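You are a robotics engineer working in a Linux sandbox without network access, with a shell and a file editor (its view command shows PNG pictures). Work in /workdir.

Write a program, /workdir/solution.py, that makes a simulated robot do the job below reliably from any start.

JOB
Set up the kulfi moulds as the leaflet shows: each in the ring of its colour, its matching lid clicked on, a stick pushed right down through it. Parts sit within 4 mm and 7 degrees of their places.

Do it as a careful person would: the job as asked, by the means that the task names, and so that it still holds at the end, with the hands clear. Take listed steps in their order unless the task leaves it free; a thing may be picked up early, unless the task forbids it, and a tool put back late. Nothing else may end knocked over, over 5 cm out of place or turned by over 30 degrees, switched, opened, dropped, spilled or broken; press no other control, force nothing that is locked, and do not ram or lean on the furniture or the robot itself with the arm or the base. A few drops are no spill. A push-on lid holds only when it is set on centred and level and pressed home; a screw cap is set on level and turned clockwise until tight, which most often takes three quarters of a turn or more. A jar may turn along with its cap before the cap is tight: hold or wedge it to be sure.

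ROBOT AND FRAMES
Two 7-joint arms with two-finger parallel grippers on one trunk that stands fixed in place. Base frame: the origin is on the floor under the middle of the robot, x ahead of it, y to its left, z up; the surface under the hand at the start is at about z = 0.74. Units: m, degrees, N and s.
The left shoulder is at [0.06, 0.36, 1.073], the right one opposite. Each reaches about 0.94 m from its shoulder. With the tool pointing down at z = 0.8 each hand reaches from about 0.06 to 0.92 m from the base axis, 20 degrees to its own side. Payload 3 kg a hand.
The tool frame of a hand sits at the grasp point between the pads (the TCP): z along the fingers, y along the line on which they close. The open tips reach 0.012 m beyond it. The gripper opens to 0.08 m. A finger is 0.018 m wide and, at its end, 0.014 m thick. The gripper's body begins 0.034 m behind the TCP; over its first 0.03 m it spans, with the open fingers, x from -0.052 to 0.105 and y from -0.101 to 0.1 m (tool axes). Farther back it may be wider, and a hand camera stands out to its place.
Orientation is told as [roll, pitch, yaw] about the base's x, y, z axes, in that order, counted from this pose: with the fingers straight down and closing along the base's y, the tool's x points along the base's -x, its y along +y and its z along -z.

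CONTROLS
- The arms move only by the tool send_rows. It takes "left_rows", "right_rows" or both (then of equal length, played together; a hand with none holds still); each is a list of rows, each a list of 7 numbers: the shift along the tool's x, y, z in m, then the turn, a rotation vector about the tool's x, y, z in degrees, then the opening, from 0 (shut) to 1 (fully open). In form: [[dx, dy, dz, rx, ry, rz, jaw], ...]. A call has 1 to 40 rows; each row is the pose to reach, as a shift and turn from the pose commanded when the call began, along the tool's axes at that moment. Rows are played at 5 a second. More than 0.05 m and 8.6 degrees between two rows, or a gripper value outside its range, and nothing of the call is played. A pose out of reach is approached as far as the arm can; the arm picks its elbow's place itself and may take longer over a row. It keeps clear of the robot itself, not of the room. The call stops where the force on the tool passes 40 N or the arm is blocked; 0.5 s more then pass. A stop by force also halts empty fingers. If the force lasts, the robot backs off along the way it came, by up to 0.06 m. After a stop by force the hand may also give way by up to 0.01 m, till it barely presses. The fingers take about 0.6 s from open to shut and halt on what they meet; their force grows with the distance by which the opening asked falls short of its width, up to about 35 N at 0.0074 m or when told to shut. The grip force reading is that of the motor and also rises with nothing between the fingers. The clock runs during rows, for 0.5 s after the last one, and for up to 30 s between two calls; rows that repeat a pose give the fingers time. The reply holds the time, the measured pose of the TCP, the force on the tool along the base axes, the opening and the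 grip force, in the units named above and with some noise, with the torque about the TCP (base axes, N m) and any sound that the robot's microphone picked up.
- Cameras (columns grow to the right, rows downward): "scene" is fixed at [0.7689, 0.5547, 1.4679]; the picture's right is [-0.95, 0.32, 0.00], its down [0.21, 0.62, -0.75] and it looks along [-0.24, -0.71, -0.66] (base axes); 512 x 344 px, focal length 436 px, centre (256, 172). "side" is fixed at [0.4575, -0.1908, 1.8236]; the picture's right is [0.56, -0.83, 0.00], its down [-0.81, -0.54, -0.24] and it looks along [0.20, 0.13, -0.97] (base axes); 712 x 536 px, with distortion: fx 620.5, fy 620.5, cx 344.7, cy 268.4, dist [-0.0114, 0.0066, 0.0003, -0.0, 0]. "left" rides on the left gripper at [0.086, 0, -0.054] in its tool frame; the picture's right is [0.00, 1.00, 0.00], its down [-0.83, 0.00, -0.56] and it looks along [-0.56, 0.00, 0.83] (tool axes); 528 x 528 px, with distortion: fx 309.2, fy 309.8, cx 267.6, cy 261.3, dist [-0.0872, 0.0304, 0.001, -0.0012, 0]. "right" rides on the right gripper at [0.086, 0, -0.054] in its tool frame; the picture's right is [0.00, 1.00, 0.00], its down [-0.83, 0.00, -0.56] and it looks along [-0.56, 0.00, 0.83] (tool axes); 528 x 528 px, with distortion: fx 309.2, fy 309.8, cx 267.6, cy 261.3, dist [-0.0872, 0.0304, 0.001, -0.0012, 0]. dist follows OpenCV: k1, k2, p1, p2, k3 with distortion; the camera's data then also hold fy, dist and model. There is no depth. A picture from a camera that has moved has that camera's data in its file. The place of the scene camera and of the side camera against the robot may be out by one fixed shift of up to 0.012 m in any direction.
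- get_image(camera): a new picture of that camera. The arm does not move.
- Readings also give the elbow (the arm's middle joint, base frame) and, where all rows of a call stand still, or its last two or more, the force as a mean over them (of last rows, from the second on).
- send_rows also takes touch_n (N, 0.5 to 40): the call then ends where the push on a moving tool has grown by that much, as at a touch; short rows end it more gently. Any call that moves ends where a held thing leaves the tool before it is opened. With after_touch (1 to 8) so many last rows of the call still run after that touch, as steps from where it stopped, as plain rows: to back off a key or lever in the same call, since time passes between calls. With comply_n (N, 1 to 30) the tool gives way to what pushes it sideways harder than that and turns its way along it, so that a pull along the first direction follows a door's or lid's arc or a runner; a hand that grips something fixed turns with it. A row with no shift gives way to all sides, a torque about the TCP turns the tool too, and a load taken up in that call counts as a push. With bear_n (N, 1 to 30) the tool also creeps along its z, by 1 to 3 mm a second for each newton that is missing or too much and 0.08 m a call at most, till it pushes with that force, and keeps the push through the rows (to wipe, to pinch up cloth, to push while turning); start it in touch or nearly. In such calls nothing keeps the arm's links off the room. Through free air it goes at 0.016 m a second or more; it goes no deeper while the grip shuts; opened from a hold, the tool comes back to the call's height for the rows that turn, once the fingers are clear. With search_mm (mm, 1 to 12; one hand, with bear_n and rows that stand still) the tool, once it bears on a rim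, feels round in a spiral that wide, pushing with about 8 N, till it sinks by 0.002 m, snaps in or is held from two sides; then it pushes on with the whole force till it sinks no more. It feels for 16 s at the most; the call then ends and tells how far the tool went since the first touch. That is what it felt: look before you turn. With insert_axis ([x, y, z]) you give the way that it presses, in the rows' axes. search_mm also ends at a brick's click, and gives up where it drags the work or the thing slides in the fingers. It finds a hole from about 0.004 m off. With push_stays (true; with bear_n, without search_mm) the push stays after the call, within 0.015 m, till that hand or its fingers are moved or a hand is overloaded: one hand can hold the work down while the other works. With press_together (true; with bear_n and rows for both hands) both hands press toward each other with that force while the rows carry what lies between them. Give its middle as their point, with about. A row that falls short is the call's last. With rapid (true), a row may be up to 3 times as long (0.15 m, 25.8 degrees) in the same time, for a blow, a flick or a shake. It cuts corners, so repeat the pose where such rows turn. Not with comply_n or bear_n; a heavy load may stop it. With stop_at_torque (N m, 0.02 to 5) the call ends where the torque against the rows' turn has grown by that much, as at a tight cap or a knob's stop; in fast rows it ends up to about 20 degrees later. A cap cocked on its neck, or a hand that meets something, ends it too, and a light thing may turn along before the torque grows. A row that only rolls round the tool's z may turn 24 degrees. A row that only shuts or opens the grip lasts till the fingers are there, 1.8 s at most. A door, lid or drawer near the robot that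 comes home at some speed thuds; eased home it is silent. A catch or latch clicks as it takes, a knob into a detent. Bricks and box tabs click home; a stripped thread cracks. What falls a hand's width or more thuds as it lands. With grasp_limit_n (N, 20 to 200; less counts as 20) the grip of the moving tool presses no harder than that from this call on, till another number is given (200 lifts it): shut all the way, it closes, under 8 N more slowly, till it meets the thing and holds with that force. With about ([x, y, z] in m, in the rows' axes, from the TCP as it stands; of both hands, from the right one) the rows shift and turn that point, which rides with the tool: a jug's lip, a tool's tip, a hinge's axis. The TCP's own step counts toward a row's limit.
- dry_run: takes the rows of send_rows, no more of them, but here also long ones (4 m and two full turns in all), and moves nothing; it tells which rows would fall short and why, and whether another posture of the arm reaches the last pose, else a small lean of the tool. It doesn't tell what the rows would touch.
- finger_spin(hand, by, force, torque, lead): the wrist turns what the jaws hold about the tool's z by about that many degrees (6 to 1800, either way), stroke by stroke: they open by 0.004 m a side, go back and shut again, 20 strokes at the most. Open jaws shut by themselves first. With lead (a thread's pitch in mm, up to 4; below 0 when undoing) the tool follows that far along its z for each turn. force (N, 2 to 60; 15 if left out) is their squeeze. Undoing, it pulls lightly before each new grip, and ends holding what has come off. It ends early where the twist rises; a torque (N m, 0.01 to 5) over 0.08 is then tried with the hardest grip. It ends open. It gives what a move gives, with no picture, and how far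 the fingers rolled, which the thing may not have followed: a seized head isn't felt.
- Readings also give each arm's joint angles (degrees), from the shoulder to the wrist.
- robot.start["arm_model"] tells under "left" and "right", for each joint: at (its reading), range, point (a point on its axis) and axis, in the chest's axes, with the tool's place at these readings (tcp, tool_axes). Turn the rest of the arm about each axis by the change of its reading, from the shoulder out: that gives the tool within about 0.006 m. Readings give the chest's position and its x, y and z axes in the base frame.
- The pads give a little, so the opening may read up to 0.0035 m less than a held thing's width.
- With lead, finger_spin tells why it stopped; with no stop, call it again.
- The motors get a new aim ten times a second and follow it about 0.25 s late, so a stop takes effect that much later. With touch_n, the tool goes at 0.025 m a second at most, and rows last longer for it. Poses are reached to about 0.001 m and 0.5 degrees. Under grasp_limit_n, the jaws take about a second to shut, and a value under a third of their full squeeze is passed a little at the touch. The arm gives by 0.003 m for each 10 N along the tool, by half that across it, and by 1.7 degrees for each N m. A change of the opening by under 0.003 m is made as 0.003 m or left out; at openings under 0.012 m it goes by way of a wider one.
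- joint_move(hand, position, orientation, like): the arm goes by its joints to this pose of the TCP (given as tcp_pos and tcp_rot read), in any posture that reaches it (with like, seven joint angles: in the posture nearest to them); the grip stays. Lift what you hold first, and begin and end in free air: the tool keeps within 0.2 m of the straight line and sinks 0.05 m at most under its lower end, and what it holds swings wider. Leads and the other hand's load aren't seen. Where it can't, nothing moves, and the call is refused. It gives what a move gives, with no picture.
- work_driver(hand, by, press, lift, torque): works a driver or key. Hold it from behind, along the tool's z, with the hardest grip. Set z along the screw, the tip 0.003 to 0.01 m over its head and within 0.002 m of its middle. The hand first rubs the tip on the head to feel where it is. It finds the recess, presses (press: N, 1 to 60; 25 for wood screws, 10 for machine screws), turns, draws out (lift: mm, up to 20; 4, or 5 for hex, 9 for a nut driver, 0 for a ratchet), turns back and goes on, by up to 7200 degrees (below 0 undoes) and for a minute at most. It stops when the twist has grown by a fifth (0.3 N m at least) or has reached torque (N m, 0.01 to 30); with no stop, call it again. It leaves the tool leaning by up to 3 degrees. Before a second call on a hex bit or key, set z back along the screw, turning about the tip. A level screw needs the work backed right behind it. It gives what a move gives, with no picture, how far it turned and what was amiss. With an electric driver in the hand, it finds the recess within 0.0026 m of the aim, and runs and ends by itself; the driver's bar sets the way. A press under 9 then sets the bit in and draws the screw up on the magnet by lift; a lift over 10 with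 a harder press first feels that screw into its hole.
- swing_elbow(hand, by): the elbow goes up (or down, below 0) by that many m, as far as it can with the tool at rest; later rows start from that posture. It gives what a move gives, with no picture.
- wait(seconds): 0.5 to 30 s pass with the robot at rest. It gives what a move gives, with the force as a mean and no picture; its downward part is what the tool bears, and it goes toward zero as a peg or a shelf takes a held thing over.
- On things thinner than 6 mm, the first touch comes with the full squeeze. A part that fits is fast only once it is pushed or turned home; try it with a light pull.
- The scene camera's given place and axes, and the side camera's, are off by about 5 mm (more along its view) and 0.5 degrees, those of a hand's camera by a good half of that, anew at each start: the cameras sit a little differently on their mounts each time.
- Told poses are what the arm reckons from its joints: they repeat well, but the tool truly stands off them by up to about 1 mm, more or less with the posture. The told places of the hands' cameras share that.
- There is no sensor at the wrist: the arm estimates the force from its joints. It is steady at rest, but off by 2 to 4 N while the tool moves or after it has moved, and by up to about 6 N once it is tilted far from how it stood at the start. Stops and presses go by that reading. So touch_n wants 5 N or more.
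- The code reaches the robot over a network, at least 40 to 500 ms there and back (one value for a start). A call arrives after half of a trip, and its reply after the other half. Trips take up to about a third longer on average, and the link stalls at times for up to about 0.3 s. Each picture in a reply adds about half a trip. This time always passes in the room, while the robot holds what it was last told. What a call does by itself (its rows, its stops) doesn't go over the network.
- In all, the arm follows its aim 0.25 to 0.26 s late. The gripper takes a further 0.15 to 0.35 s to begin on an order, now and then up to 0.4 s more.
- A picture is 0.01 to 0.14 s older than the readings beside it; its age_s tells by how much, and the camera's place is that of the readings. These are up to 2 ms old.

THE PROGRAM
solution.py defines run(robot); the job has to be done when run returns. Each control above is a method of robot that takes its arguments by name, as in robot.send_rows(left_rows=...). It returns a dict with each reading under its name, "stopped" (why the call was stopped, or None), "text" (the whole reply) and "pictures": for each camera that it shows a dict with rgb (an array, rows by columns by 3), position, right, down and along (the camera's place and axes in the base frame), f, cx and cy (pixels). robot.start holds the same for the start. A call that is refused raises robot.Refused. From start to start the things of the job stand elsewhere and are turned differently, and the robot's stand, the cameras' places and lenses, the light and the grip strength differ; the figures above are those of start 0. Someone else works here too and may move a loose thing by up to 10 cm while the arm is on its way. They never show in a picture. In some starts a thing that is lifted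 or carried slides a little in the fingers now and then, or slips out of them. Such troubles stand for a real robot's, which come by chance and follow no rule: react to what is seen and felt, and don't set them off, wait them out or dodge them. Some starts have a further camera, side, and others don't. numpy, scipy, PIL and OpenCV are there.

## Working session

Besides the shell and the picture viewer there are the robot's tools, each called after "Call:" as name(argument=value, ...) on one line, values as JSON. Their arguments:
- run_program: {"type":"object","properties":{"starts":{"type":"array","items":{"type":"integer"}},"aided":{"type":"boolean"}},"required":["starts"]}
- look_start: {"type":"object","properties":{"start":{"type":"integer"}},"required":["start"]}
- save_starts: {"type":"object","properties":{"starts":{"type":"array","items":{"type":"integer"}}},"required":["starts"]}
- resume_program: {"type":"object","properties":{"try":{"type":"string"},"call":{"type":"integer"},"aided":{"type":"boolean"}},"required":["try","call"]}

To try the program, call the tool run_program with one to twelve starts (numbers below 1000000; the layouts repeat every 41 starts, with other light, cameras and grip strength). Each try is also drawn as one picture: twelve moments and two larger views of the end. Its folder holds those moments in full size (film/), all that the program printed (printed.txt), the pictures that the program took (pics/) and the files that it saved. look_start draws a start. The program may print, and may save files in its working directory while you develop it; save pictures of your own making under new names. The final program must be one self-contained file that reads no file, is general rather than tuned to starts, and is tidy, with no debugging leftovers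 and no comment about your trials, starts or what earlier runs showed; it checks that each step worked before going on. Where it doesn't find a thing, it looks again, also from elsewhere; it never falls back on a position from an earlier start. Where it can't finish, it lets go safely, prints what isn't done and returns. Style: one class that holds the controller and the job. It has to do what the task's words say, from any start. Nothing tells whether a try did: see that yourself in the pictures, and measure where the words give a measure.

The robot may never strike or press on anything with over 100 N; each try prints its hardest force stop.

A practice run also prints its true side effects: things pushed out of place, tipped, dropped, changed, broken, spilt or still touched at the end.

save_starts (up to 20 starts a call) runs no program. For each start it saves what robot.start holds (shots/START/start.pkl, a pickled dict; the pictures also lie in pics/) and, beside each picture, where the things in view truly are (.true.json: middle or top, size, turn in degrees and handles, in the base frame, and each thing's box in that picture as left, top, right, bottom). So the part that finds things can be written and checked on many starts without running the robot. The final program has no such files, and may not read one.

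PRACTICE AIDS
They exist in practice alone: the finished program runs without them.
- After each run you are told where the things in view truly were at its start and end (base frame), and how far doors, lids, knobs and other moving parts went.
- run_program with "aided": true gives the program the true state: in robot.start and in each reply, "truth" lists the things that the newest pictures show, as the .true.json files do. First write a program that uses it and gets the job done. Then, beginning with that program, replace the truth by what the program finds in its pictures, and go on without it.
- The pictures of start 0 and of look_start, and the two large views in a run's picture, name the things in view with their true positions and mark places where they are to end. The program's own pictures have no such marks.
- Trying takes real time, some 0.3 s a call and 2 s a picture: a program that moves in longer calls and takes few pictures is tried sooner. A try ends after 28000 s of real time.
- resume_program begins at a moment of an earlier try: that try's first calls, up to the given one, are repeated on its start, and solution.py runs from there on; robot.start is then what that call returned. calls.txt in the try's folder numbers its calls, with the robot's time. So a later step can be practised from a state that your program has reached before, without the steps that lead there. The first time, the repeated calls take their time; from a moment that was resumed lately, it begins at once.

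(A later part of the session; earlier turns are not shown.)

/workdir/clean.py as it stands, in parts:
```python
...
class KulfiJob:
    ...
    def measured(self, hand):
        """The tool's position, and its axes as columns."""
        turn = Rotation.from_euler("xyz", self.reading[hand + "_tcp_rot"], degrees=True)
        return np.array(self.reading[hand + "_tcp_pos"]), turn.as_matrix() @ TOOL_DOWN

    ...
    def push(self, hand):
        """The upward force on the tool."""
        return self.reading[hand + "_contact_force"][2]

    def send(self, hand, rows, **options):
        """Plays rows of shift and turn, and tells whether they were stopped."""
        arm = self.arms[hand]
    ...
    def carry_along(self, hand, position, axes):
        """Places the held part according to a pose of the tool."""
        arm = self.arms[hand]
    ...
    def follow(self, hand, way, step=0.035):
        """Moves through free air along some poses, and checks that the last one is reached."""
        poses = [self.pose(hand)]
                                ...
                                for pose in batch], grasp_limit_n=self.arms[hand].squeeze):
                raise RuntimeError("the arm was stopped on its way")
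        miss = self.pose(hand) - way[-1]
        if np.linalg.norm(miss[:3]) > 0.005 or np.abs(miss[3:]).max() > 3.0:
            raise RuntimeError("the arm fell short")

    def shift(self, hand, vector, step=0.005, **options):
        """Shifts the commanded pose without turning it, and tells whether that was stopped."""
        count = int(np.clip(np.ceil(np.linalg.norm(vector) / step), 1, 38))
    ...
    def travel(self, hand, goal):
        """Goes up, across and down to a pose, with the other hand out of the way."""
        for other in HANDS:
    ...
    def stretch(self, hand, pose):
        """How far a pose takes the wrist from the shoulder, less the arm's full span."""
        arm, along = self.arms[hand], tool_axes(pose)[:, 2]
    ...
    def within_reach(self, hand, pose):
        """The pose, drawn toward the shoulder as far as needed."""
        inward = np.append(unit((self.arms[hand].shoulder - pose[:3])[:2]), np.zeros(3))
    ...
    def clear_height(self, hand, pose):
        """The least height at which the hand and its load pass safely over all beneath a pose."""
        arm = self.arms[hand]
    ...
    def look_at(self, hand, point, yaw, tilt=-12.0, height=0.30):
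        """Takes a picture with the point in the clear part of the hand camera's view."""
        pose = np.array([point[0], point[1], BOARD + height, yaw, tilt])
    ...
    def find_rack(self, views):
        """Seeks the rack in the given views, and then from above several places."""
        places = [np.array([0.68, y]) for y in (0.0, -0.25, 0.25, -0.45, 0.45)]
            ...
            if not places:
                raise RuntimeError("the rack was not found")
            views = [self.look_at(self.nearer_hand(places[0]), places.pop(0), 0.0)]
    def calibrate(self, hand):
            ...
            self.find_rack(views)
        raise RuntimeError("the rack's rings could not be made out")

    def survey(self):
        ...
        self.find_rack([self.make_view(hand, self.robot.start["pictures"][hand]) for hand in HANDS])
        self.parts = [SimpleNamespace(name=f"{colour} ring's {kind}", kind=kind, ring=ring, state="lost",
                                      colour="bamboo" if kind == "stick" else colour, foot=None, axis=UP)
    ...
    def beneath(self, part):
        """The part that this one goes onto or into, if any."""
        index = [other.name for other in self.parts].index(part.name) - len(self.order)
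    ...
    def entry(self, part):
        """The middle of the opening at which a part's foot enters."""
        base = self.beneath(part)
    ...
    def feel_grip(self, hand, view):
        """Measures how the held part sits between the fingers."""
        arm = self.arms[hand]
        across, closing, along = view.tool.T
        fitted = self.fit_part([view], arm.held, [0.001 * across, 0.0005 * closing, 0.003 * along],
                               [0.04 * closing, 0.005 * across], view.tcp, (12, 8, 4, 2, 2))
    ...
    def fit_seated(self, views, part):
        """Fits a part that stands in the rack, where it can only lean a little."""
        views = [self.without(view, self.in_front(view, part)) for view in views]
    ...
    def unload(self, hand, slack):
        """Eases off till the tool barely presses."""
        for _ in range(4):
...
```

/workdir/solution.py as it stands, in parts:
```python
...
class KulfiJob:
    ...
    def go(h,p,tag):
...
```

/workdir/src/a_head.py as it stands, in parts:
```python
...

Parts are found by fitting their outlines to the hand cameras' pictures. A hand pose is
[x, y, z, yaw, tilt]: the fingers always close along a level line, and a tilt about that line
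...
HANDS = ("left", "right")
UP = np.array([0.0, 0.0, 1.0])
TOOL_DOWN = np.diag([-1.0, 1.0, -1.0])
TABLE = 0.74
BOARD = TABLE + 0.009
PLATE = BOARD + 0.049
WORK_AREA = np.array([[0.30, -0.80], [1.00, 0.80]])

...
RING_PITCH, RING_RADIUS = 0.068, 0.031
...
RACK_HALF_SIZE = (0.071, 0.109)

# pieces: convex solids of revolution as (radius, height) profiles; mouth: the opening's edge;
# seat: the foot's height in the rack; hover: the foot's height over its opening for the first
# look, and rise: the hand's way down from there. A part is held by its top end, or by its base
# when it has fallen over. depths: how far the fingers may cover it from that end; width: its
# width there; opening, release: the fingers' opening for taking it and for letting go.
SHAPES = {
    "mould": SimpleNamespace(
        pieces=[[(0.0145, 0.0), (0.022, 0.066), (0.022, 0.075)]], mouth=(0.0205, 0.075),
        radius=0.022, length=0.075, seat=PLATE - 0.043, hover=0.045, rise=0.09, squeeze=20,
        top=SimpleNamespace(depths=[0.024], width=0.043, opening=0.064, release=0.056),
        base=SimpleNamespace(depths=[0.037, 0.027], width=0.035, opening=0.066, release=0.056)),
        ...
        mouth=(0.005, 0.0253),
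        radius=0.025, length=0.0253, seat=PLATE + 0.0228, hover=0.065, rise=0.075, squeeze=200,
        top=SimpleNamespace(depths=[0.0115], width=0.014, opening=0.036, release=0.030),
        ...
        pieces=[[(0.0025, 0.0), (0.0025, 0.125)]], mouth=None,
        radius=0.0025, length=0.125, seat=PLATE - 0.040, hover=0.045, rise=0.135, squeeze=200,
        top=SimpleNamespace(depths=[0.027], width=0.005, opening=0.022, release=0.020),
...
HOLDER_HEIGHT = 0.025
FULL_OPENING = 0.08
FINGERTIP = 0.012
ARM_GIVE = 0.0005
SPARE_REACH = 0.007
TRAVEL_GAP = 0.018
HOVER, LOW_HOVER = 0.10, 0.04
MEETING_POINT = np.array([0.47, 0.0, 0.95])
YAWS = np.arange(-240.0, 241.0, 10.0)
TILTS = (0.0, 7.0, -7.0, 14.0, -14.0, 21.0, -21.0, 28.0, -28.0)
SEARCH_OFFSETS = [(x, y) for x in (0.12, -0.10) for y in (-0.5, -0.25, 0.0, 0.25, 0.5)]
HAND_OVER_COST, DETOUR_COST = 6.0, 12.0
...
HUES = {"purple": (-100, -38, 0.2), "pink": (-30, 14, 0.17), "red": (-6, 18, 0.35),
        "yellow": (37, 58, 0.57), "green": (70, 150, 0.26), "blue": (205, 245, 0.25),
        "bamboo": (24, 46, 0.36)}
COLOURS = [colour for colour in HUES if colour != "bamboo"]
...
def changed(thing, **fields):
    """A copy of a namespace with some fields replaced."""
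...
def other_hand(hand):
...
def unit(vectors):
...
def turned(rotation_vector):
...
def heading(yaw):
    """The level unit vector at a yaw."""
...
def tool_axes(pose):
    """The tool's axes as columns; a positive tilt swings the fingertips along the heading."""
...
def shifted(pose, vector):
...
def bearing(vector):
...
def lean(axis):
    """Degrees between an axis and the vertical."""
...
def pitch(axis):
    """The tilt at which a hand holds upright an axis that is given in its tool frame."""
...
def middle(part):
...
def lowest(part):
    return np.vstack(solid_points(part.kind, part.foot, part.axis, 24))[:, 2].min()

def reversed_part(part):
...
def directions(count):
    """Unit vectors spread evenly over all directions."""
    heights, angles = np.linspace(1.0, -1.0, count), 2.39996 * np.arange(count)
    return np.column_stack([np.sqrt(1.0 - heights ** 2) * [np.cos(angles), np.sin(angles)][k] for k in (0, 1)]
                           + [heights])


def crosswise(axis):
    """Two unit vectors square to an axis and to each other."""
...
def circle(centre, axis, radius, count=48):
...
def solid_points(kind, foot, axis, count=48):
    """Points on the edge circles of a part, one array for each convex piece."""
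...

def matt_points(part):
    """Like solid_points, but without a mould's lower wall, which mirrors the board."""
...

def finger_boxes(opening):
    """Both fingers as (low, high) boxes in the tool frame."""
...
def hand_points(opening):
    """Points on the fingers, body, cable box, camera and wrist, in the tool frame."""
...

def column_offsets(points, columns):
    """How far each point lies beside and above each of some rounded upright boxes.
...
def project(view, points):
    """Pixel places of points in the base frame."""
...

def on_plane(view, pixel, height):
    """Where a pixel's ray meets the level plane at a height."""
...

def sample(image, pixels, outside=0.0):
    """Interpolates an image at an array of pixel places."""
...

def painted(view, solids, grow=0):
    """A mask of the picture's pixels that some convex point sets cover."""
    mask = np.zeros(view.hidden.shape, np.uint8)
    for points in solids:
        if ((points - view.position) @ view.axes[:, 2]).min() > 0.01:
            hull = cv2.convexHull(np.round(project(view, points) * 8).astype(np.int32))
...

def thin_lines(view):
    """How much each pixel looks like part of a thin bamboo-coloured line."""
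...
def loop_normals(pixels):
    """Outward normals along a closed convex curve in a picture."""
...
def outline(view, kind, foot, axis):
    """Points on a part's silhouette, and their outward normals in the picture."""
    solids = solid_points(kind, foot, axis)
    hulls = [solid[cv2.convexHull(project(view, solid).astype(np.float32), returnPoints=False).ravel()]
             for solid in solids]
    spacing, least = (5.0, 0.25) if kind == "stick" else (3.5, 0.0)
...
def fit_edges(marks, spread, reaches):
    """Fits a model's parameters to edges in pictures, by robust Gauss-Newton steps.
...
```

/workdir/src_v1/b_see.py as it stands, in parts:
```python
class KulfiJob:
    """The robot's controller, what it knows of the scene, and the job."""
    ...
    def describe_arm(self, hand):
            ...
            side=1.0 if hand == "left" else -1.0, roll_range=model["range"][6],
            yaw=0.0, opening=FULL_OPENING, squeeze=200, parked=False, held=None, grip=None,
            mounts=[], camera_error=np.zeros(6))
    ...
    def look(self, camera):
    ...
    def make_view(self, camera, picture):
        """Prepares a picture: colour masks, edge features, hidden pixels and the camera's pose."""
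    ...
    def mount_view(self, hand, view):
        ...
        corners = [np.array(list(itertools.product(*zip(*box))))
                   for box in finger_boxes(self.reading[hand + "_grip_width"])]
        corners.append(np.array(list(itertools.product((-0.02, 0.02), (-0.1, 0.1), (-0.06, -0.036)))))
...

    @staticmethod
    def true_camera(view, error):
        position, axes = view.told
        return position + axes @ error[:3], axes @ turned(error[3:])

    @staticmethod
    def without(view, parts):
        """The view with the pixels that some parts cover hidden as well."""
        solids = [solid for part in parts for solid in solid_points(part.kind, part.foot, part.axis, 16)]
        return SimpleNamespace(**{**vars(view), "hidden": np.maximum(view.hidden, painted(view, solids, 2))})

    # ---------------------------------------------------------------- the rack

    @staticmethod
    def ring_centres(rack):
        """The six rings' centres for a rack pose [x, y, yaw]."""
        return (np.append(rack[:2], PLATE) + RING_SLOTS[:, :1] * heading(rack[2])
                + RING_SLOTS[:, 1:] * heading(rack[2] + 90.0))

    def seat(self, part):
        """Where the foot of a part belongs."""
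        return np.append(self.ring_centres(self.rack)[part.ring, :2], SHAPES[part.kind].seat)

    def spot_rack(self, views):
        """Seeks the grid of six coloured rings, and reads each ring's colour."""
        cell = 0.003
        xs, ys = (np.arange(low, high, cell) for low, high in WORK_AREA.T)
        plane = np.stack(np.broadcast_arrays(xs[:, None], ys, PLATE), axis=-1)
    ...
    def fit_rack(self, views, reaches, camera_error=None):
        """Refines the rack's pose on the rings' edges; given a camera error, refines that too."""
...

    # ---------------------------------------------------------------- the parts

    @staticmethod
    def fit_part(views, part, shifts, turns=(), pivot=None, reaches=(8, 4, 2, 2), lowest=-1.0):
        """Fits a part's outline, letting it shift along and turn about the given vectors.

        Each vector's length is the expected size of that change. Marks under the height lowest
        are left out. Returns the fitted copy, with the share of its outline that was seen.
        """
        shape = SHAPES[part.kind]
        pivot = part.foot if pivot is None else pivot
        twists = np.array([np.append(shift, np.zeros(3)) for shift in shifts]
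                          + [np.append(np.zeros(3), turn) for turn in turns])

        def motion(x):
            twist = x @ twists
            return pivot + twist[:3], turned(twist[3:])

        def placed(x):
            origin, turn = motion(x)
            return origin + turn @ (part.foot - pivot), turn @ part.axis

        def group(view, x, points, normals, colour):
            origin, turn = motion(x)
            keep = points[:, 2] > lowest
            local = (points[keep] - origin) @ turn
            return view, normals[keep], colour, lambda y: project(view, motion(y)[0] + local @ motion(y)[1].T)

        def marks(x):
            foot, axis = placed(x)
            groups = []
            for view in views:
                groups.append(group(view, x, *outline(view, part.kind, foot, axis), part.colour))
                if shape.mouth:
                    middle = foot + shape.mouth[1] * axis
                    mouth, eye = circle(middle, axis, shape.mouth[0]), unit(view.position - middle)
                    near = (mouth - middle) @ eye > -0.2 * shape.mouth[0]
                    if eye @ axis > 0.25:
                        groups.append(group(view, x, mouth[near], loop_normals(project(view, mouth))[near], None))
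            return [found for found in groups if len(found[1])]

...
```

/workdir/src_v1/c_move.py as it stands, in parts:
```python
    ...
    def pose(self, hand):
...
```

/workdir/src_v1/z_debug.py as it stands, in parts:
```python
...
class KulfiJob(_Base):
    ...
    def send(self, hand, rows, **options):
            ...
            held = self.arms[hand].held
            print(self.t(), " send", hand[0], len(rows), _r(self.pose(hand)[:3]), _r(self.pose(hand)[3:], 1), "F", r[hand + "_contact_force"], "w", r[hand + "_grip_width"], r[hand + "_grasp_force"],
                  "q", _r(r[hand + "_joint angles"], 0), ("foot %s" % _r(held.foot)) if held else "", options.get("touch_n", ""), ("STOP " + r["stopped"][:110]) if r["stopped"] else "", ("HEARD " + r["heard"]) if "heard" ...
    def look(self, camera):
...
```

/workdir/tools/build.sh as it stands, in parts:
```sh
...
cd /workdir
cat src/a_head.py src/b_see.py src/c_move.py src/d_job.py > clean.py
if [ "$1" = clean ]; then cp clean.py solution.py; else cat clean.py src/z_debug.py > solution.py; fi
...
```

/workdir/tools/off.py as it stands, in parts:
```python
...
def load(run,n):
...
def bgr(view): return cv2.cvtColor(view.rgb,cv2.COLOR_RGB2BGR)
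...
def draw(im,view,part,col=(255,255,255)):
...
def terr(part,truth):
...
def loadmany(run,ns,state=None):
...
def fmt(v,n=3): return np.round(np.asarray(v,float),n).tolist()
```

```bash
cd /workdir; python3 - <<'E'
s=open('src/a_head.py').read()
s=s.replace('"green": (70, 150, 0.26)','"green": (85, 150, 0.17)')
old=s[s.index('def matt_points'):s.index('def finger_boxes')]
s=s.replace(old,'''def solids(part, count=24):
    return solid_points(part.kind, part.foot, part.axis, count)


''')
s=s.replace('''    return np.vstack(solid_points(part.kind, part.foot, part.axis, 24))[:, 2].min()''','''    return np.vstack(solids(part))[:, 2].min()''')
s=s.replace('''    heights, angles = np.linspace(1.0, -1.0, count), 2.39996 * np.arange(count)
    return np.column_stack([np.sqrt(1.0 - heights ** 2) * [np.cos(angles), np.sin(angles)][k] for k in (0, 1)]
                           + [heights])
''','''    heights, angles = np.linspace(1.0, -1.0, count), np.pi * (3.0 - np.sqrt(5.0)) * np.arange(count)
    radii = np.sqrt(1.0 - heights ** 2)
    return np.column_stack([radii * np.cos(angles), radii * np.sin(angles), heights])
''')
old=s[s.index('def on_plane'):s.index('def sample(')]
s=s.replace(old,'''def ray(view, pixel):
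    flat = ((np.asarray(pixel, float) - view.centre) / view.focal).reshape(1, 1, 2)
    return unit(view.axes @ np.append(cv2.undistortPoints(flat, np.eye(3), view.distortion), 1.0))


def on_plane(view, pixel, height):
    """Where a pixel's ray meets the level plane at a height."""
    along = ray(view, pixel)
    return view.position + along * (height - view.position[2]) / min(along[2], -1e-3)


def triangulate(sightings):
    """The point nearest to the rays of some (view, pixel) pairs, and by how much they miss it."""
    across = np.array([np.eye(3) - np.outer(ray(*sighting), ray(*sighting)) for sighting in sightings])
    eyes = np.array([view.position for view, _ in sightings])
    point = np.linalg.lstsq(np.vstack(across), np.einsum("kij,kj->ki", across, eyes).ravel(), rcond=None)[0]
    return point, np.linalg.norm(np.einsum("kij,kj->ki", across, point - eyes), axis=1).max()


def in_work_space(point):
    return np.all((WORK_SPACE[0] < point) & (point < WORK_SPACE[1]))


''')
s=s.replace('WORK_AREA = np.array([[0.30, -0.80], [1.00, 0.80]])','WORK_SPACE = np.array([[0.28, -0.80, TABLE - 0.012], [1.00, 0.80, PLATE + 0.11]])')
s=s.replace('''def painted(view, solids, grow=0):''','''def painted(view, point_sets, grow=0):''').replace('''    for points in solids:
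        if ((points - view.position)''','''    for points in point_sets:
        if ((points - view.position)''')
s=s.replace('''def thin_lines(view):''','''def without(view, parts):
    """The view with the pixels that some parts cover hidden as well."""
    covered = painted(view, [solid for part in parts for solid in solids(part, 16)], 2)
    return changed(view, hidden=np.maximum(view.hidden, covered))


def cropped(view, points, margin):
    """The window of a view round some points."""
    pixels, size = project(view, points), np.array(view.hidden.shape[::-1])
    low = np.clip(pixels.min(axis=0) - margin, 0, size - 2).astype(int)
    high = np.clip(pixels.max(axis=0) + margin, low + 2, size).astype(int)
    window = np.s_[low[1]:high[1], low[0]:high[0]]
    return changed(view, centre=view.centre - low, hidden=view.hidden[window], value=view.value[window],
                   masks={colour: mask[window] for colour, mask in view.masks.items()})


def thin_lines(view):''')
s=s.replace('''    solids = solid_points(kind, foot, axis)
    hulls = [solid[cv2.convexHull(project(view, solid).astype(np.float32), returnPoints=False).ravel()]
             for solid in solids]''','''    hulls = [solid[cv2.convexHull(project(view, solid).astype(np.float32), returnPoints=False).ravel()]
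             for solid in solid_points(kind, foot, axis)]''')
s=s.rstrip('\n')+'''


def fit_part(views, part, shifts, turns=(), pivot=None, reaches=(8, 4, 2, 2), above=-1.0):
    """Fits a part's outline, letting it shift along and turn about the given vectors.

    Each vector's length is the expected size of that change. Only marks over the height above
    count. Returns the fitted copy, with the share of its outline that was seen as support.
    """
    shape = SHAPES[part.kind]
    pivot = middle(part) if pivot is None else pivot
    twists = np.array([np.append(shift, np.zeros(3)) for shift in shifts]
                      + [np.append(np.zeros(3), turn) for turn in turns])

    def motion(x):
        twist = x @ twists
        return pivot + twist[:3], turned(twist[3:])

    def placed(x):
        origin, turn = motion(x)
        return origin + turn @ (part.foot - pivot), turn @ part.axis

    def group(view, x, points, normals, colour):
        origin, turn = motion(x)
        keep = points[:, 2] > above
        local = (points[keep] - origin) @ turn
        return view, normals[keep], colour, lambda y: project(view, motion(y)[0] + local @ motion(y)[1].T)

    def marks(x):
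        foot, axis = placed(x)
        groups = []
        for view in views:
            groups.append(group(view, x, *outline(view, part.kind, foot, axis), part.colour))
            if shape.mouth:
                centre = foot + shape.mouth[1] * axis
                mouth, eye = circle(centre, axis, shape.mouth[0]), unit(view.position - centre)
                near = (mouth - centre) @ eye > -0.2 * shape.mouth[0]
                if eye @ axis > 0.25:
                    groups.append(group(view, x, mouth[near], loop_normals(project(view, mouth))[near], None))
        return [found for found in groups if len(found[1])]

    x, support = fit_edges(marks, np.ones(len(twists)), reaches)
    foot, axis = placed(x)
    return changed(part, foot=foot, axis=axis, support=support)


def fit_freely(views, part, shift, turn, reaches=(8, 4, 2, 2)):
    return fit_part(views, part, shift * np.eye(3), turn * crosswise(part.axis), reaches=reaches)


def fit_standing_stick(views, stick, spread):
    """Fits a stick that stands in its holder, where it may lean a little."""
    return fit_part(views, stick, spread * np.eye(3)[:2], 0.008 * np.eye(3)[:2],
                    stick.foot + 0.1 * stick.axis, (4, 3, 2, 2), BOARD + HOLDER_HEIGHT + 0.005)


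def stick_slide(view, stick):
    """How far a held stick has slid down, from where its top end shows between the fingers."""
    shape = SHAPES["stick"]
    slides = np.arange(shape.top.depths[0] - 0.001, -0.008, -0.0003)
    back = -shape.radius * view.tool[:, 0]
    lines = project(view, stick.foot + back + (shape.length - slides[:, None]) * stick.axis)
    profile = np.mean([sample(view.features, lines + [side, 0.0]) for side in (-2.0, 0.0, 2.0)], axis=0)
    steps = np.linalg.norm(profile[4:] - profile[:-4], axis=1)
    first = np.argmax(steps > min(12.0, 0.7 * steps.max()))
    return slides[2 + first + steps[first:first + 6].argmax()] if steps.max() > 6.0 else 0.0


def template(view, part):
    """Masks of the pixels that should show a part's colour, and of those just around it.

    A standing mould's lower wall and inner bottom are left out, since they mirror other things.
    """
    whole = solids(part)
    inside = painted(view, whole)
    around = painted(view, whole, int(np.clip(0.12 * np.sqrt(inside.sum()), 3, 9))) - painted(view, whole, 1)
    if part.kind == "mould" and lean(part.axis) < 45.0:
        rims = [circle(part.foot + height * part.axis, part.axis, radius, 24)
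                for radius, height in ((0.020, 0.05), (0.022, 0.075), (0.013, 0.002))]
        inside = painted(view, [np.vstack(rims[:2])]) * (1.0 - painted(view, rims[2:]))
    return inside, around


def likeness(view, part):
    """How well a mould's or lid's colour fills just its outline, and how much of that shows."""
    points = np.vstack(solids(part))
    view = cropped(view, points, 12)
    inside, around = template(view, part)
    shown, mask = 1.0 - view.hidden, view.masks[part.colour]
    if (inside * shown).sum() < 40 or (around * shown).sum() < 10:
        return 0.0, 0.0
    fill = (mask * inside * shown).sum() / (inside * shown).sum()
    spill = (mask * around * shown).sum() / (around * shown).sum()
    centre = part.foot + SHAPES[part.kind].length * part.axis
    top = shown * painted(view, [circle(centre, part.axis, 0.016)]) > 0
    shade = np.median(view.value[top]) if top.any() and unit(view.position - centre) @ part.axis > 0.6 else 0.55
    doubt = np.clip(2.0 * (shade - 0.55) * (1.0 if part.kind == "mould" else -1.0), 0.0, 0.3)
    in_frame = painted(view, solids(part)).sum() / cv2.contourArea(cv2.convexHull(np.float32(project(view, points))))
    return fill - 1.5 * spill - doubt, min(in_frame, 1.0) * (inside * shown).sum() / inside.sum()


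def agreement(views, part):
    """The mean likeness over the views that show a good deal of the part."""
    scores, shares = np.array([likeness(view, part) for view in views]).T
    weights = np.where(shares > 0.45, shares, 0.0)
    return scores @ weights / (weights.sum() + 0.1)


def patches(view, colour):
    """The pixel centres of the largest patches of a colour that are about a part's size."""
    mask = cv2.morphologyEx(view.masks[colour] * (1.0 - view.hidden), cv2.MORPH_OPEN, np.ones((3, 3)))
    _, _, stats, centres = cv2.connectedComponentsWithStats(mask.astype(np.uint8))
    found = []
    for patch in 1 + np.argsort(-stats[1:, cv2.CC_STAT_AREA])[:8]:
        place = on_plane(view, centres[patch], BOARD + 0.025)
        scale = view.focal[0] / np.linalg.norm(place - view.position)
        if in_work_space(place) and 3e-4 < stats[patch, cv2.CC_STAT_AREA] / scale ** 2 < 1e-2:
            found.append(centres[patch])
    return found


def stand_on_patch(view, part, pixel):
    """A part standing on the board, where its outline is best filled by a patch of its colour."""
    half = SHAPES[part.kind].length / 2.0
    part = changed(part, foot=on_plane(view, pixel, BOARD + half) - half * UP, axis=UP)
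    for _ in range(2):
        inside, around = template(view, part)
        if inside.sum() < 30 or around.sum() < 10:
            break
        x, y, width, height = cv2.boundingRect((inside + around).astype(np.uint8))
        kernel = (inside / inside.sum() - 0.7 * around / around.sum())[y:y + height, x:x + width]
        pad = max(width, height) // 2
        mask = np.pad(np.where(view.hidden > 0, 0.4, view.masks[part.colour]).astype(np.float32), pad,
                      constant_values=0.4)
        scores = cv2.matchTemplate(mask[y:y + height + 2 * pad, x:x + width + 2 * pad],
                                   kernel.astype(np.float32), cv2.TM_CCORR)
        shift = np.array(cv2.minMaxLoc(scores)[3]) - pad
        part.foot = on_plane(view, project(view, middle(part)) + shift, BOARD + half) - half * UP
    return part


def climb(views, part):
    """Shifts and turns a supposed mould or lid for as long as its agreement grows."""
    best, half = agreement(views, part), SHAPES[part.kind].length / 2.0
    for step in (0.008, 0.008, 0.008, 0.004, 0.004, 0.002):
        for k, sign in itertools.product(range(5), (step, -step)):
            centre = middle(part) + (sign * np.eye(3)[k] if k < 3 else 0.0)
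            axis = part.axis if k < 3 else unit(part.axis + 30.0 * sign * crosswise(part.axis)[k - 3])
            trial = changed(part, foot=centre - half * axis, axis=axis)
            score = agreement(views, trial)
            if score > best:
                best, part = score, trial
    return part

'''
open('src/a_head.py','w').write(s)

b=open('src/b_see.py').read()
head=b[:b.index('    # ---------------------------------------------------------------- the parts')]
head=head.replace('''    @staticmethod
    def without(view, parts):
        """The view with the pixels that some parts cover hidden as well."""
        solids = [solid for part in parts for solid in solid_points(part.kind, part.foot, part.axis, 16)]
        return SimpleNamespace(**{**vars(view), "hidden": np.maximum(view.hidden, painted(view, solids, 2))})

''','')
head=head.replace('for low, high in WORK_AREA.T)','for low, high in WORK_SPACE.T[:2])')
head=head.replace('parked=False, held=None, grip=None,','parked=False, held=None, grasp=None, grip=None,')
tail='''    # ---------------------------------------------------------------- the parts

    def in_state(self, *states):
        return [part for part in self.parts if part.state in states]

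    def unexplained(self, view, part):
        """The view with what is known to share a part's colour, or to stand before it, hidden."""
        def hides(other):
            if other.state == "held" or other.colour == part.colour and other.state == "set":
                return True
            if part.foot is None or other.kind == "stick":
                return False
            return (np.linalg.norm(middle(other) - middle(part)) > 0.03
                    and np.linalg.norm(middle(other) - view.position) < np.linalg.norm(middle(part) - view.position))

        view = without(view, [other for other in self.in_state("loose", "held", "set")
                              if other.name != part.name and hides(other)])
        if part.kind != "stick":
            centre = self.ring_centres(self.rack)[part.ring]
            ring = (painted(view, [circle(centre, UP, RING_RADIUS + 0.002)], 2)
                    - painted(view, [circle(centre, UP, RING_RADIUS - 0.014)]))
            view.hidden = np.maximum(view.hidden, ring)
        return view

    def locate_standing(self, views, part, near=np.inf):
        """Seeks a mould or lid that stands on the board; where it is found, notes its pose."""
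        best, best_score, tried = None, 0.62, []
        rival_kind = "lid" if part.kind == "mould" else "mould"
        for view in views:
            view = self.unexplained(view, changed(part, foot=None))
            for pixel in patches(view, part.colour):
                guess = stand_on_patch(view, part, pixel)
                if (near < np.inf and np.linalg.norm(guess.foot - part.foot) > near
                        or any(np.linalg.norm(guess.foot - foot) < 0.003 for foot in tried)):
                    continue
                tried.append(guess.foot)
                open_views = [self.unexplained(other, guess) for other in views]
                score = agreement(open_views, guess)
                if score > best_score and score > agreement(
                        open_views, stand_on_patch(view, changed(part, kind=rival_kind), pixel)):
                    best, best_score = guess, score
        if best is None:
            return False
        best = fit_part([self.unexplained(view, best) for view in views], best, np.diag([0.01, 0.01, 0.002]))
        return self.note(part, best, 0.4)

    @staticmethod
    def note(part, fitted, least_support):
        """Takes over the pose of a fit that enough edges support."""
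        if fitted.support < least_support:
            return False
        part.foot, part.axis = fitted.foot, fitted.axis
        if part.state == "lost":
            part.state = "loose"
        return True

    def tumbled_guesses(self, views, part):
        """Poses of any attitude in which a mould or lid explains patches seen in several views."""
        twins = [other for other in self.in_state("loose") if other.colour == part.colour]
        views = [without(view, twins) for view in views]
        sightings = [[(view, pixel) for pixel in patches(self.unexplained(view, changed(part, foot=None)), part.colour)]
                     for view in views]
        pairs = [pair for lists in itertools.combinations(sightings, 2) for pair in itertools.product(*lists)]
        centres, half = [], SHAPES[part.kind].length / 2.0
        for centre, miss in sorted(map(triangulate, pairs), key=lambda found: found[1]):
            if miss > 0.008 or not in_work_space(centre) or any(np.linalg.norm(centre - seen) < 0.03 for seen in centres):
                continue
            centres.append(centre)
            guesses = [changed(part, foot=centre - half * axis, axis=axis) for axis in directions(70)]
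            open_views = [self.unexplained(view, guesses[0]) for view in views]
            scores = np.array([agreement(open_views, guess) for guess in guesses])
            for _ in range(3):
                if scores.max() < 0.3:
                    break
                guess = guesses[scores.argmax()]
                scores[directions(70) @ guess.axis > 0.7] = 0.0
                for start in (guess, reversed_part(guess)):
                    climbed = climb(open_views, start)
                    if agreement(open_views, climbed) > 0.5:
                        yield climbed

    def locate_tumbled(self, views, part):
        """Seeks a part in any attitude, at any height; where it is found, notes its pose."""
        guesses = self.stick_guesses(views, part) if part.kind == "stick" else self.tumbled_guesses(views, part)
        fits = [fit_freely([self.unexplained(view, guess) for view in views], guess, 0.006, 0.15) for guess in guesses]
        fits = [fit for fit in fits if lowest(fit) > TABLE - 0.005]
        return bool(fits) and self.note(part, max(fits, key=lambda fit: fit.support), 0.5)

    def stick_guesses(self, views, part):
        return []

    def spot_standing_sticks(self, views):
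        """The upright sticks, outside the rack, that several views agree on."""
        cell, shape = 0.002, SHAPES["stick"]
        xs, ys = (np.arange(centre - 0.3, centre + 0.3, cell) for centre in self.rack[:2])
        votes, voters = np.zeros((len(xs), len(ys))), np.zeros((len(xs), len(ys)))
        for view in views:
            lines = thin_lines(view)
            for share in [*np.linspace(0.35, 0.96, 7), 1.06, 1.12]:
                level = np.stack(np.broadcast_arrays(xs[:, None], ys, BOARD + share * shape.length), axis=-1)
                pixels = project(view, level)
                shown = 1.0 - sample(view.hidden, pixels, outside=1.0)
                votes += shown * sample(lines, pixels) * (1.0 if share < 1.0 else -1.0)
                voters += shown * (share < 1.0)
        score, sticks = cv2.GaussianBlur(votes / (voters + 5.0), (0, 0), 0.7), []
        for centre in self.ring_centres(self.rack):
            score[np.hypot(xs[:, None] - centre[0], ys - centre[1]) < RING_PITCH * 0.75] = 0.0
        while len(sticks) < len(COLOURS) and score.max() > 0.3:
            i, j = np.unravel_index(score.argmax(), score.shape)
            score[np.hypot(xs[:, None] - xs[i], ys - ys[j]) < 0.028] = 0.0
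            guess = SimpleNamespace(kind="stick", colour="bamboo", foot=np.array([xs[i], ys[j], BOARD]), axis=UP)
            stick = fit_standing_stick(views, guess, 0.003)
            if stick.support > 0.45:
                sticks.append(stick)
        return sticks
'''
open('src/b_see.py','w').write(head+tail)
E
cat src/a_head.py src/b_see.py src/c_move.py src/d_job.py > clean.py
cat > tools/t_loc.py <<'E'
exec(open('/workdir/tools/off.py').read())
for run in ['006_start0','007_start1','007_start2','007_start3','007_start4']:
    job,views=loadmany(run,list(range(1,11)))
    t=time.time(); out=[]
    for p in job.parts: p.state='lost'; p.foot=None
    for rep in range(2):
      for p in job.parts:
        if p.kind!='stick' and p.state=='lost':
            job.locate_standing(views,p)
    for p in job.parts:
        if p.kind!='stick':
            e=None if p.foot is None else terr(p,views[-1].truth+views[4].truth)
            out.append(p.colour[:3]+p.kind[0]+(' LOST' if p.foot is None else ' ?' if e is None else ' %.1f'%np.linalg.norm(e)))
    print(run,'%.1fs'%(time.time()-t),out)
E
python3 tools/t_loc.py
```

```text
006_start0 9.1s ['grem 1.8', 'yelm 2.3', 'redm 1.6', 'purm 2.1', 'pinm 2.8', 'blum 2.0', 'grel 1.2', 'yell 1.4', 'redl 1.6', 'purl ?', 'pinl ?', 'blul 1.6']
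007_start1 8.9s ['grem 2.9', 'yelm 3.0', 'redm 2.2', 'purm 2.5', 'pinm 3.7', 'blum 2.6', 'grel 1.3', 'yell 1.6', 'redl 1.7', 'purl ?', 'pinl ?', 'blul 1.5']
007_start2 9.1s ['grem 0.8', 'yelm 3.4', 'redm 3.8', 'purm 2.8', 'pinm 3.9', 'blum 4.3', 'grel 2.7', 'yell 2.9', 'redl 2.6', 'purl ?', 'pinl ?', 'blul 2.9']
007_start3 9.6s ['grem 2.0', 'yelm 2.4', 'redm 1.8', 'purm 2.0', 'pinm 2.5', 'blum 2.3', 'grel 1.3', 'yell 1.5', 'redl 1.5', 'purl ?', 'pinl ?', 'blul 1.7']
007_start4 9.7s ['grem 1.6', 'yelm 1.9', 'redm 1.6', 'purm 1.6', 'pinm 1.9', 'blum 3.2', 'grel 1.9', 'yell 2.6', 'redl 1.6', 'purl ?', 'pinl ?', 'blul 1.8']
```

```bash
cd /workdir; sed -i "s/' %.1f'%np.linalg.norm(e)/' '+str(fmt(e,1))/" tools/t_loc.py; python3 tools/t_loc.py | sed "s/'//g"
cat > tools/t_tumble.py <<'E'
exec(open('/workdir/tools/off.py').read())
ims=[]
for run,ns,name in (('006_start0',[13,14,15,16],'green'),('007_start2',[18,19,20,21],'yellow'),('007_start3',[42,43,44,45],'blue'),('007_start4',[13,14,15,16],'green')):
    job,views=loadmany(run,ns)
    p=next(p for p in job.parts if p.kind=='mould' and p.colour==name); p.state='lost'
    t=time.time(); ok=job.locate_tumbled(views,p)
    print(run,ok,'%.1fs'%(time.time()-t),fmt(terr(p,views[0].truth),1),'lean %.1f'%lean(p.axis),'low %.4f'%lowest(p))
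    im=draw(bgr(views[0]),views[0],p); c=project(views[0],middle(p)).astype(int); ims.append(im[max(c[1]-70,0):c[1]+70,c[0]-70:c[0]+70])
sheet(ims,'view/looks.png',4,2.0)
E
python3 tools/t_tumble.py
```

```text
006_start0 10.0s [grem [-0.2, 0.9, 1.5], yelm [-0.2, 1.0, 2.1], redm [0.4, 0.8, 1.3], purm [-0.2, 0.7, 1.9], pinm [0.2, 0.1, 2.8], blum [0.1, 0.9, 1.7], grel [0.1, -0.6, 1.0], yell [0.3, -0.4, 1.3], redl [-0.4, -0.0, 1.5], purl ?, pinl ?, blul [-0.4, -0.1, 1.6]]
007_start1 9.5s [grem [1.1, 1.8, 2.0], yelm [0.3, 1.6, 2.6], redm [0.8, 1.2, 1.7], purm [0.6, 1.3, 2.1], pinm [0.8, 0.9, 3.4], blum [1.3, 1.4, 1.7], grel [0.9, 0.1, 1.0], yell [-0.6, -0.8, 1.2], redl [0.5, 0.5, 1.6], purl ?, pinl ?, blul [-0.3, 0.2, 1.4]]
007_start2 9.3s [grem [0.1, 0.6, 0.5], yelm [0.4, 0.2, 3.3], redm [-0.3, -0.2, 3.7], purm [-0.2, 0.1, 2.8], pinm [0.2, -0.6, 3.9], blum [-0.4, -0.7, 4.2], grel [-0.4, -0.1, 2.7], yell [-0.2, 0.3, 2.9], redl [-0.6, 0.2, 2.5], purl ?, pinl ?, blul [-0.5, 0.5, 2.8]]
007_start3 9.3s [grem [0.3, 1.6, 1.2], yelm [0.5, 0.3, 2.3], redm [0.6, 0.9, 1.4], purm [0.3, 1.0, 1.7], pinm [0.6, 0.2, 2.4], blum [1.1, 1.0, 1.7], grel [0.7, -0.5, 1.0], yell [1.1, -0.5, 0.8], redl [0.2, -0.8, 1.3], purl ?, pinl ?, blul [0.1, -0.3, 1.6]]
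007_start4 8.9s [grem [0.4, 0.6, 1.4], yelm [0.4, -0.2, 1.8], redm [0.5, 0.0, 1.6], purm [0.0, -0.1, 1.6], pinm [0.2, -0.3, 1.9], blum [-0.5, -1.2, 2.9], grel [0.7, -1.1, 1.5], yell [0.5, -0.3, 2.5], redl [0.5, -0.9, 1.2], purl ?, pinl ?, blul [0.2, -0.7, 1.6]]
006_start0 True 3.5s [0.9, 1.0, -2.2] lean 84.6 low 0.7466
007_start2 True 6.4s [0.5, -0.1, -1.2] lean 85.6 low 0.7471
007_start3 True 5.0s [0.8, -0.6, -0.1] lean 85.3 low 0.7474
007_start4 True 2.4s [-0.1, -0.7, -0.6] lean 84.7 low 0.7483
```

View /workdir/view/looks.png

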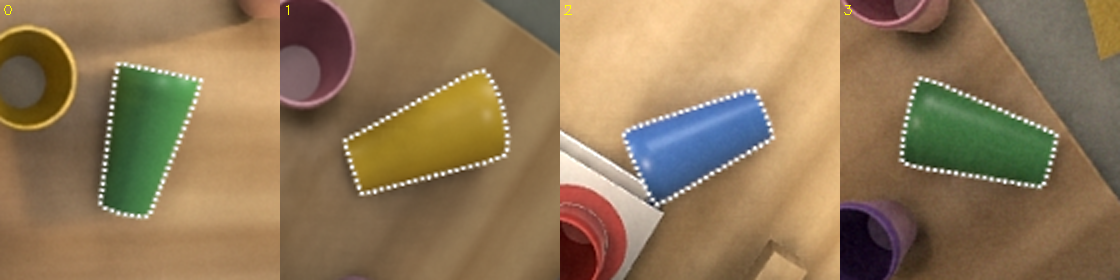

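```bash
cd /workdir; python3 - <<'E'
import pickle,glob,collections,json
c=collections.Counter()
for f in glob.glob('runs/007_start[13]/look_*.pkl'):
    for t in pickle.load(open(f,'rb'))['truth'] or []: c[t['name']]+=1
print(c)
c=collections.Counter()
for f in glob.glob('shots/*/pics/*.true.json'):
    d=json.load(open(f)); d=d if isinstance(d,list) else d.get('things',d)
    for t in d: c[t['name']]+=1
print(c)
E
cat tools/tplan.py
```

```text
Counter({'bamboo stick': 1134, 'red mould': 189, 'yellow mould': 189, 'green mould': 189, 'blue mould': 189, 'pink mould': 189, 'purple mould': 189, 'red mould lid': 189, 'yellow mould lid': 189, 'green mould lid': 189, 'blue mould lid': 189})
Counter({'bamboo stick': 960, 'red mould': 160, 'yellow mould': 160, 'green mould': 160, 'blue mould': 160, 'pink mould': 160, 'purple mould': 160, 'red mould lid': 160, 'yellow mould lid': 160, 'green mould lid': 160, 'blue mould lid': 160})
import sys,pickle,json,time
exec(open('clean.py').read())
L=pickle.load(open('tools/layouts.pkl','rb'))
order=['green','yellow','red','purple','pink','blue']
for s in range(0,40,int(sys.argv[1])):
    st=pickle.load(open(f'shots/{s}/start.pkl','rb')); job=KulfiJob(SimpleNamespace(start=st)); l=L[s]
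    job.rack=l['rack']; job.order=order
    S=sorted(l['sticks'].tolist(),key=lambda p:p[1])
    job.parts=[SimpleNamespace(name=f"{c} ring's {k}",kind=k,ring=r,colour='bamboo' if k=='stick' else c,state='lost',foot=None,axis=UP) for k in SHAPES for r,c in enumerate(order)]
    for p in job.parts:
        if p.kind!='stick':
            xy=l['parts'][f'{p.colour} {p.kind}']
            if xy is not None and (p.kind=='mould' or xy[1]<job.rack[1]-0.13): p.foot=np.r_[xy,BOARD]; p.state='loose'
    job.spot_sticks=lambda v:[SimpleNamespace(foot=np.r_[xy,BOARD],axis=UP) for xy in S]
    job.note_sticks([])
    line=f'{s} '; t=time.time()
    for p in job.parts:
        if p.state=='loose':
            try:
                h,pose=job.plan(p)
                grip=(tool_axes(pose).T@(p.foot-pose[:3]),tool_axes(pose).T@p.axis)
                c,y=job.best_placing(h,p,grip,job.seat(p),pose[3])
                line+='%s%d/%d/%d(%.0f) '%(h[0],pose[3],y,pose[4],c+job.grasp_cost(h,p,pose))
                for k in HANDS: job.arms[k].parked=k!=h
                job.arms[h].yaw=y
            except RuntimeError: line+='NONE '
        p.foot=job.seat(p); p.state='set'
        if p.ring==5: line+='| '
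    print(line,'%.0fs'%(time.time()-t),flush=True)
```

```bash
cd /workdir; python3 - <<'E'
s=open('src/a_head.py').read()
s=s.replace('''# pieces: convex solids of revolution as (radius, height) profiles; mouth: the opening's edge;
# seat: the foot's height in the rack; hover: the foot's height over its opening for the first
# look, and rise: the hand's way down from there. A part is held by its top end, or by its base
# when it has fallen over. depths: how far the fingers may cover it from that end; width: its
# width there; opening, release: the fingers' opening for taking it and for letting go.''','''# pieces: convex solids of revolution as (radius, height) profiles; mouth: the opening's edge;
# seat: the foot's height in the rack, and entered: one that it only gets under if it is in its
# opening; hover: the foot's height over that opening for the first look, and rise: the hand's way
# down from there. A part is held by its top end, or by its base when it has fallen over.
# depths: how far the fingers may cover it from that end; width: its width there;
# opening, release: the fingers' opening for taking it and for letting go.''')
s=s.replace('''        radius=0.022, length=0.075, seat=PLATE - 0.043, hover=0.045, rise=0.09, squeeze=20,''','''        radius=0.022, length=0.075, seat=PLATE - 0.043, entered=PLATE - 0.040, hover=0.045, rise=0.09, squeeze=20,''')
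s=s.replace('''        radius=0.025, length=0.0253, seat=PLATE + 0.0228, hover=0.065, rise=0.075, squeeze=200,''','''        radius=0.025, length=0.0253, seat=PLATE + 0.0228, entered=PLATE + 0.0275, hover=0.065, rise=0.075, squeeze=200,''')
s=s.replace('''        radius=0.0025, length=0.125, seat=PLATE - 0.040, hover=0.045, rise=0.135, squeeze=200,''','''        radius=0.0025, length=0.125, seat=PLATE - 0.040, entered=PLATE + 0.046, hover=0.045, rise=0.135, squeeze=200,''')
s=s.replace('''def stick_slide(view, stick):''','''def fit_loose(views, part, spread, reaches=(8, 4, 2, 2)):
    """Fits a part that is not in the rack; one that stands on the board or table stays on it."""
    if part.state == "held" or lean(part.axis) > 8.0 or part.foot[2] > BOARD + 0.007:
        return fit_part(views, part, np.diag([spread, spread, 0.002]), 0.03 * crosswise(part.axis), reaches=reaches)
    if part.kind == "stick":
        return fit_standing_stick(views, part, 0.002)
    rough = fit_part(views, changed(part, axis=UP), np.diag([spread, spread, 0.004]), reaches=reaches)
    level = TABLE if rough.foot[2] < BOARD - 0.0035 else BOARD
    rough.foot = on_plane(views[0], project(views[0], rough.foot), level)
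    return fit_part(views, rough, 0.002 * np.eye(3)[:2], reaches=(4, 2, 2))


def stick_slide(view, stick):''')
s=s.replace('''def fit_freely(views, part, shift, turn, reaches=(8, 4, 2, 2)):
    return fit_part(views, part, shift * np.eye(3), turn * crosswise(part.axis), reaches=reaches)


''','')
s=s.replace('''def climb(views, part):''','''def stick_guesses(views, stick, place):
    """Poses of any attitude, round a place, in which a stick explains thin lines in all views."""
    length = SHAPES["stick"].length
    maps = [np.where(view.hidden > 0, 0.35, cv2.GaussianBlur(thin_lines(view), (0, 0), 1.0)) for view in views]

    def evidence(points):
        return np.array([sample(lines, project(view, points), 0.35) for view, lines in zip(views, maps)])

    across = np.arange(-0.16, 0.16, 0.0025)
    points = np.stack(np.meshgrid(place[0] + across, place[1] + across,
                                  np.arange(TABLE + 0.0025, PLATE + 0.17, 0.0045)), axis=-1)
    votes = evidence(points)
    points = points[(votes.min(axis=0) > 0.3) & (np.sort(votes, axis=0)[-2] > 0.5)]
    if len(points) < 10:
        return
    first, second = points[np.random.default_rng(0).integers(len(points), size=(2, 40000))]
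    apart = np.linalg.norm(first - second, axis=1)
    chosen = np.flatnonzero((apart > 0.3 * length) & (apart < length))[:4000]
    if not len(chosen):
        return
    axes = unit(first - second)[chosen]
    axes *= np.where(axes[:, 2:] < 0.0, -1.0, 1.0)
    lines = (first + second)[chosen, None] / 2.0 + axes[:, None] * np.arange(-30, 31)[:, None] * length / 30.0
    kernel = np.concatenate([np.full(3, -0.06), np.full(31, 1.0 / 31.0), np.full(3, -0.06)])
    scores = np.lib.stride_tricks.sliding_window_view(evidence(lines).mean(axis=0), len(kernel), axis=1) @ kernel
    feet = lines[np.arange(len(lines)), 3 + scores.argmax(axis=1)]
    scores, middles = scores.max(axis=1), feet + axes * length / 2.0
    for _ in range(4):
        best = scores.argmax()
        if scores[best] > 0.4:
            yield changed(stick, foot=feet[best], axis=axes[best], score=scores[best])
        scores[np.linalg.norm(middles - middles[best], axis=1) < 0.015] = 0.0


def climb(views, part):''')
open('src/a_head.py','w').write(s.rstrip('\n')+'\n\n\n')

b=open('src/b_see.py').read()
old=b[b.index('    def unexplained('):b.index('    def locate_standing(')]
b=b.replace(old,'''    def unblocked(self, view, part):
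        """The view with the parts hidden that are held or may stand before this one."""
        def distance(other):
            ends = other.foot, other.foot + SHAPES[other.kind].length * other.axis
            return np.linalg.norm(max(ends, key=lambda end: end[2]) - view.position)

        return without(view, [other for other in self.in_state("loose", "held", "set") if other.name != part.name and (
            other.state == "held" or part.foot is not None and other.kind != "stick"
            and distance(other) < distance(part) and np.linalg.norm(middle(other) - middle(part)) > 0.03)])

    def unexplained(self, view, part, states=("set",)):
        """Like unblocked, with the part's ring and other parts of its colour hidden too."""
        view = without(self.unblocked(view, part), [other for other in self.in_state(*states)
                                                    if other.colour == part.colour and other.name != part.name])
        for centre, colour in zip(self.ring_centres(self.rack), self.order):
            if colour == part.colour:
                ring = (painted(view, [circle(centre, UP, RING_RADIUS + 0.002)], 2)
                        - painted(view, [circle(centre, UP, RING_RADIUS - 0.014)]))
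                view.hidden = np.maximum(view.hidden, ring)
        return view

''')
b=b.replace('''        if best is None:
            return False
        best = fit_part([self.unexplained(view, best) for view in views], best, np.diag([0.01, 0.01, 0.002]))
        return self.note(part, best, 0.4)
''','''        return best is not None and self.note(
            part, fit_loose([self.unblocked(view, best) for view in views], best, 0.008), 0.4)
''')
old=b[b.index('    def tumbled_guesses('):b.index('    def spot_standing_sticks(')]
b=b.replace(old,'''    def patch_guesses(self, views, part):
        """Poses of any attitude in which a mould or lid explains patches seen in several views."""
        known = ("loose", "set")
        sightings = [[(view, pixel) for pixel in patches(self.unexplained(view, changed(part, foot=None), known),
                                                         part.colour)] for view in views]
        pairs = [pair for lists in itertools.combinations(sightings, 2) for pair in itertools.product(*lists)]
        centres, axes, half = [], directions(70), SHAPES[part.kind].length / 2.0
        for centre, miss in sorted(map(triangulate, pairs), key=lambda found: found[1]):
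            if miss > 0.008 or not in_work_space(centre) or any(np.linalg.norm(centre - old) < 0.03 for old in centres):
                continue
            centres.append(centre)
            guesses = [changed(part, foot=centre - half * axis, axis=axis) for axis in axes]
            open_views = [self.unexplained(view, guesses[0], known) for view in views]
            scores = np.array([agreement(open_views, guess) for guess in guesses])
            for _ in range(2):
                if scores.max() > 0.2:
                    guess = guesses[scores.argmax()]
                    scores[np.abs(axes @ guess.axis) > 0.7] = 0.0
                    climbed = [climb(open_views, start) for start in (guess, reversed_part(guess))]
                    yield from (guess for guess in climbed if agreement(open_views, guess) > 0.5)

    def locate_tumbled(self, views, part, place):
        """Seeks a part in any attitude, at any height; where it is found, notes its pose."""
        if part.kind == "stick":
            blank = changed(part, foot=None)
            guesses = stick_guesses([self.unexplained(view, blank, ("loose", "set")) for view in views], part, place)
        else:
            guesses = self.patch_guesses(views, part)
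        fits = [fit_part([self.unblocked(view, guess) for view in views], guess,
                         0.006 * np.eye(3), 0.1 * crosswise(guess.axis)) for guess in guesses]
        fits = [fit for fit in fits if lowest(fit) > TABLE - 0.005]
        return bool(fits) and self.note(part, max(fits, key=lambda fit: fit.support + 0.05 * fit.axis[2]), 0.5)

''')
open('src/b_see.py','w').write(b)
E
cat > src/c_move.py <<'E'

    # ---------------------------------------------------------------- motion

    def measured(self, hand):
        """The tool's position, and its axes as columns."""
        turn = Rotation.from_euler("xyz", self.reading[hand + "_tcp_rot"], degrees=True)
        return np.array(self.reading[hand + "_tcp_pos"]), turn.as_matrix() @ TOOL_DOWN

    def pose(self, hand):
        position, axes = self.measured(hand)
        yaw = bearing(axes[:, 1]) - 90.0
        yaw += 360.0 * round((self.arms[hand].yaw - yaw) / 360.0)
        return np.array([*position, yaw, np.degrees(np.arctan2(axes[:, 2] @ heading(yaw), -axes[2, 2]))])

    def height(self, hand):
        return self.reading[hand + "_tcp_pos"][2]

    def push(self, hand):
        """The upward force on the tool."""
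        return self.reading[hand + "_contact_force"][2]

    def send(self, hand, rows, **options):
        """Plays rows of shift and turn, and tells whether they were stopped."""
        arm = self.arms[hand]
        rows = [[*map(float, row), arm.opening / FULL_OPENING] for row in rows]
        self.reading = self.robot.send_rows(**{hand + "_rows": rows}, **options)
        arm.yaw = self.pose(hand)[3]
        for holder in HANDS:
            if self.arms[holder].held:
                self.carry_along(holder, *self.measured(holder))
                self.check_hold(holder)
        return bool(self.reading["stopped"])

    def carry_along(self, hand, position, axes):
        """Places the held part according to a pose of the tool."""
        arm = self.arms[hand]
        arm.held.foot, arm.held.axis = position + axes @ arm.grip[0], axes @ arm.grip[1]

    def check_hold(self, hand):
        arm = self.arms[hand]
        if (self.reading[hand + "_grip_width"] < 0.5 * arm.grasp.hold.width
                or "left the tool" in (self.reading["stopped"] or "")):
            part, arm.held = arm.held, None
            part.state = "lost"
            raise RuntimeError(f"the {part.name} slipped out of the fingers")

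    def follow(self, hand, way, step=0.035, **options):
        """Moves through free air along some poses, and checks that the last one is reached."""
        poses = [self.pose(hand)]
        for goal in way:
            change = goal - poses[-1]
            count = max(np.linalg.norm(change[:3]) / step, np.linalg.norm(change[3:]) / 8.0, 1.0)
            poses.extend(np.linspace(poses[-1], goal, int(np.ceil(count)) + 1)[1:])
        poses = poses[1:] + poses[-1:]
        while poses:
            (position, axes), start = self.measured(hand), self.pose(hand)
            batch = list(itertools.takewhile(lambda pose: np.abs(pose - start)[3:].sum() < 130.0, poses[:40]))
            poses = poses[len(batch):]
            if self.send(hand, [[*(axes.T @ (pose[:3] - position)),
                                 *Rotation.from_matrix(axes.T @ tool_axes(pose)).as_rotvec(degrees=True)]
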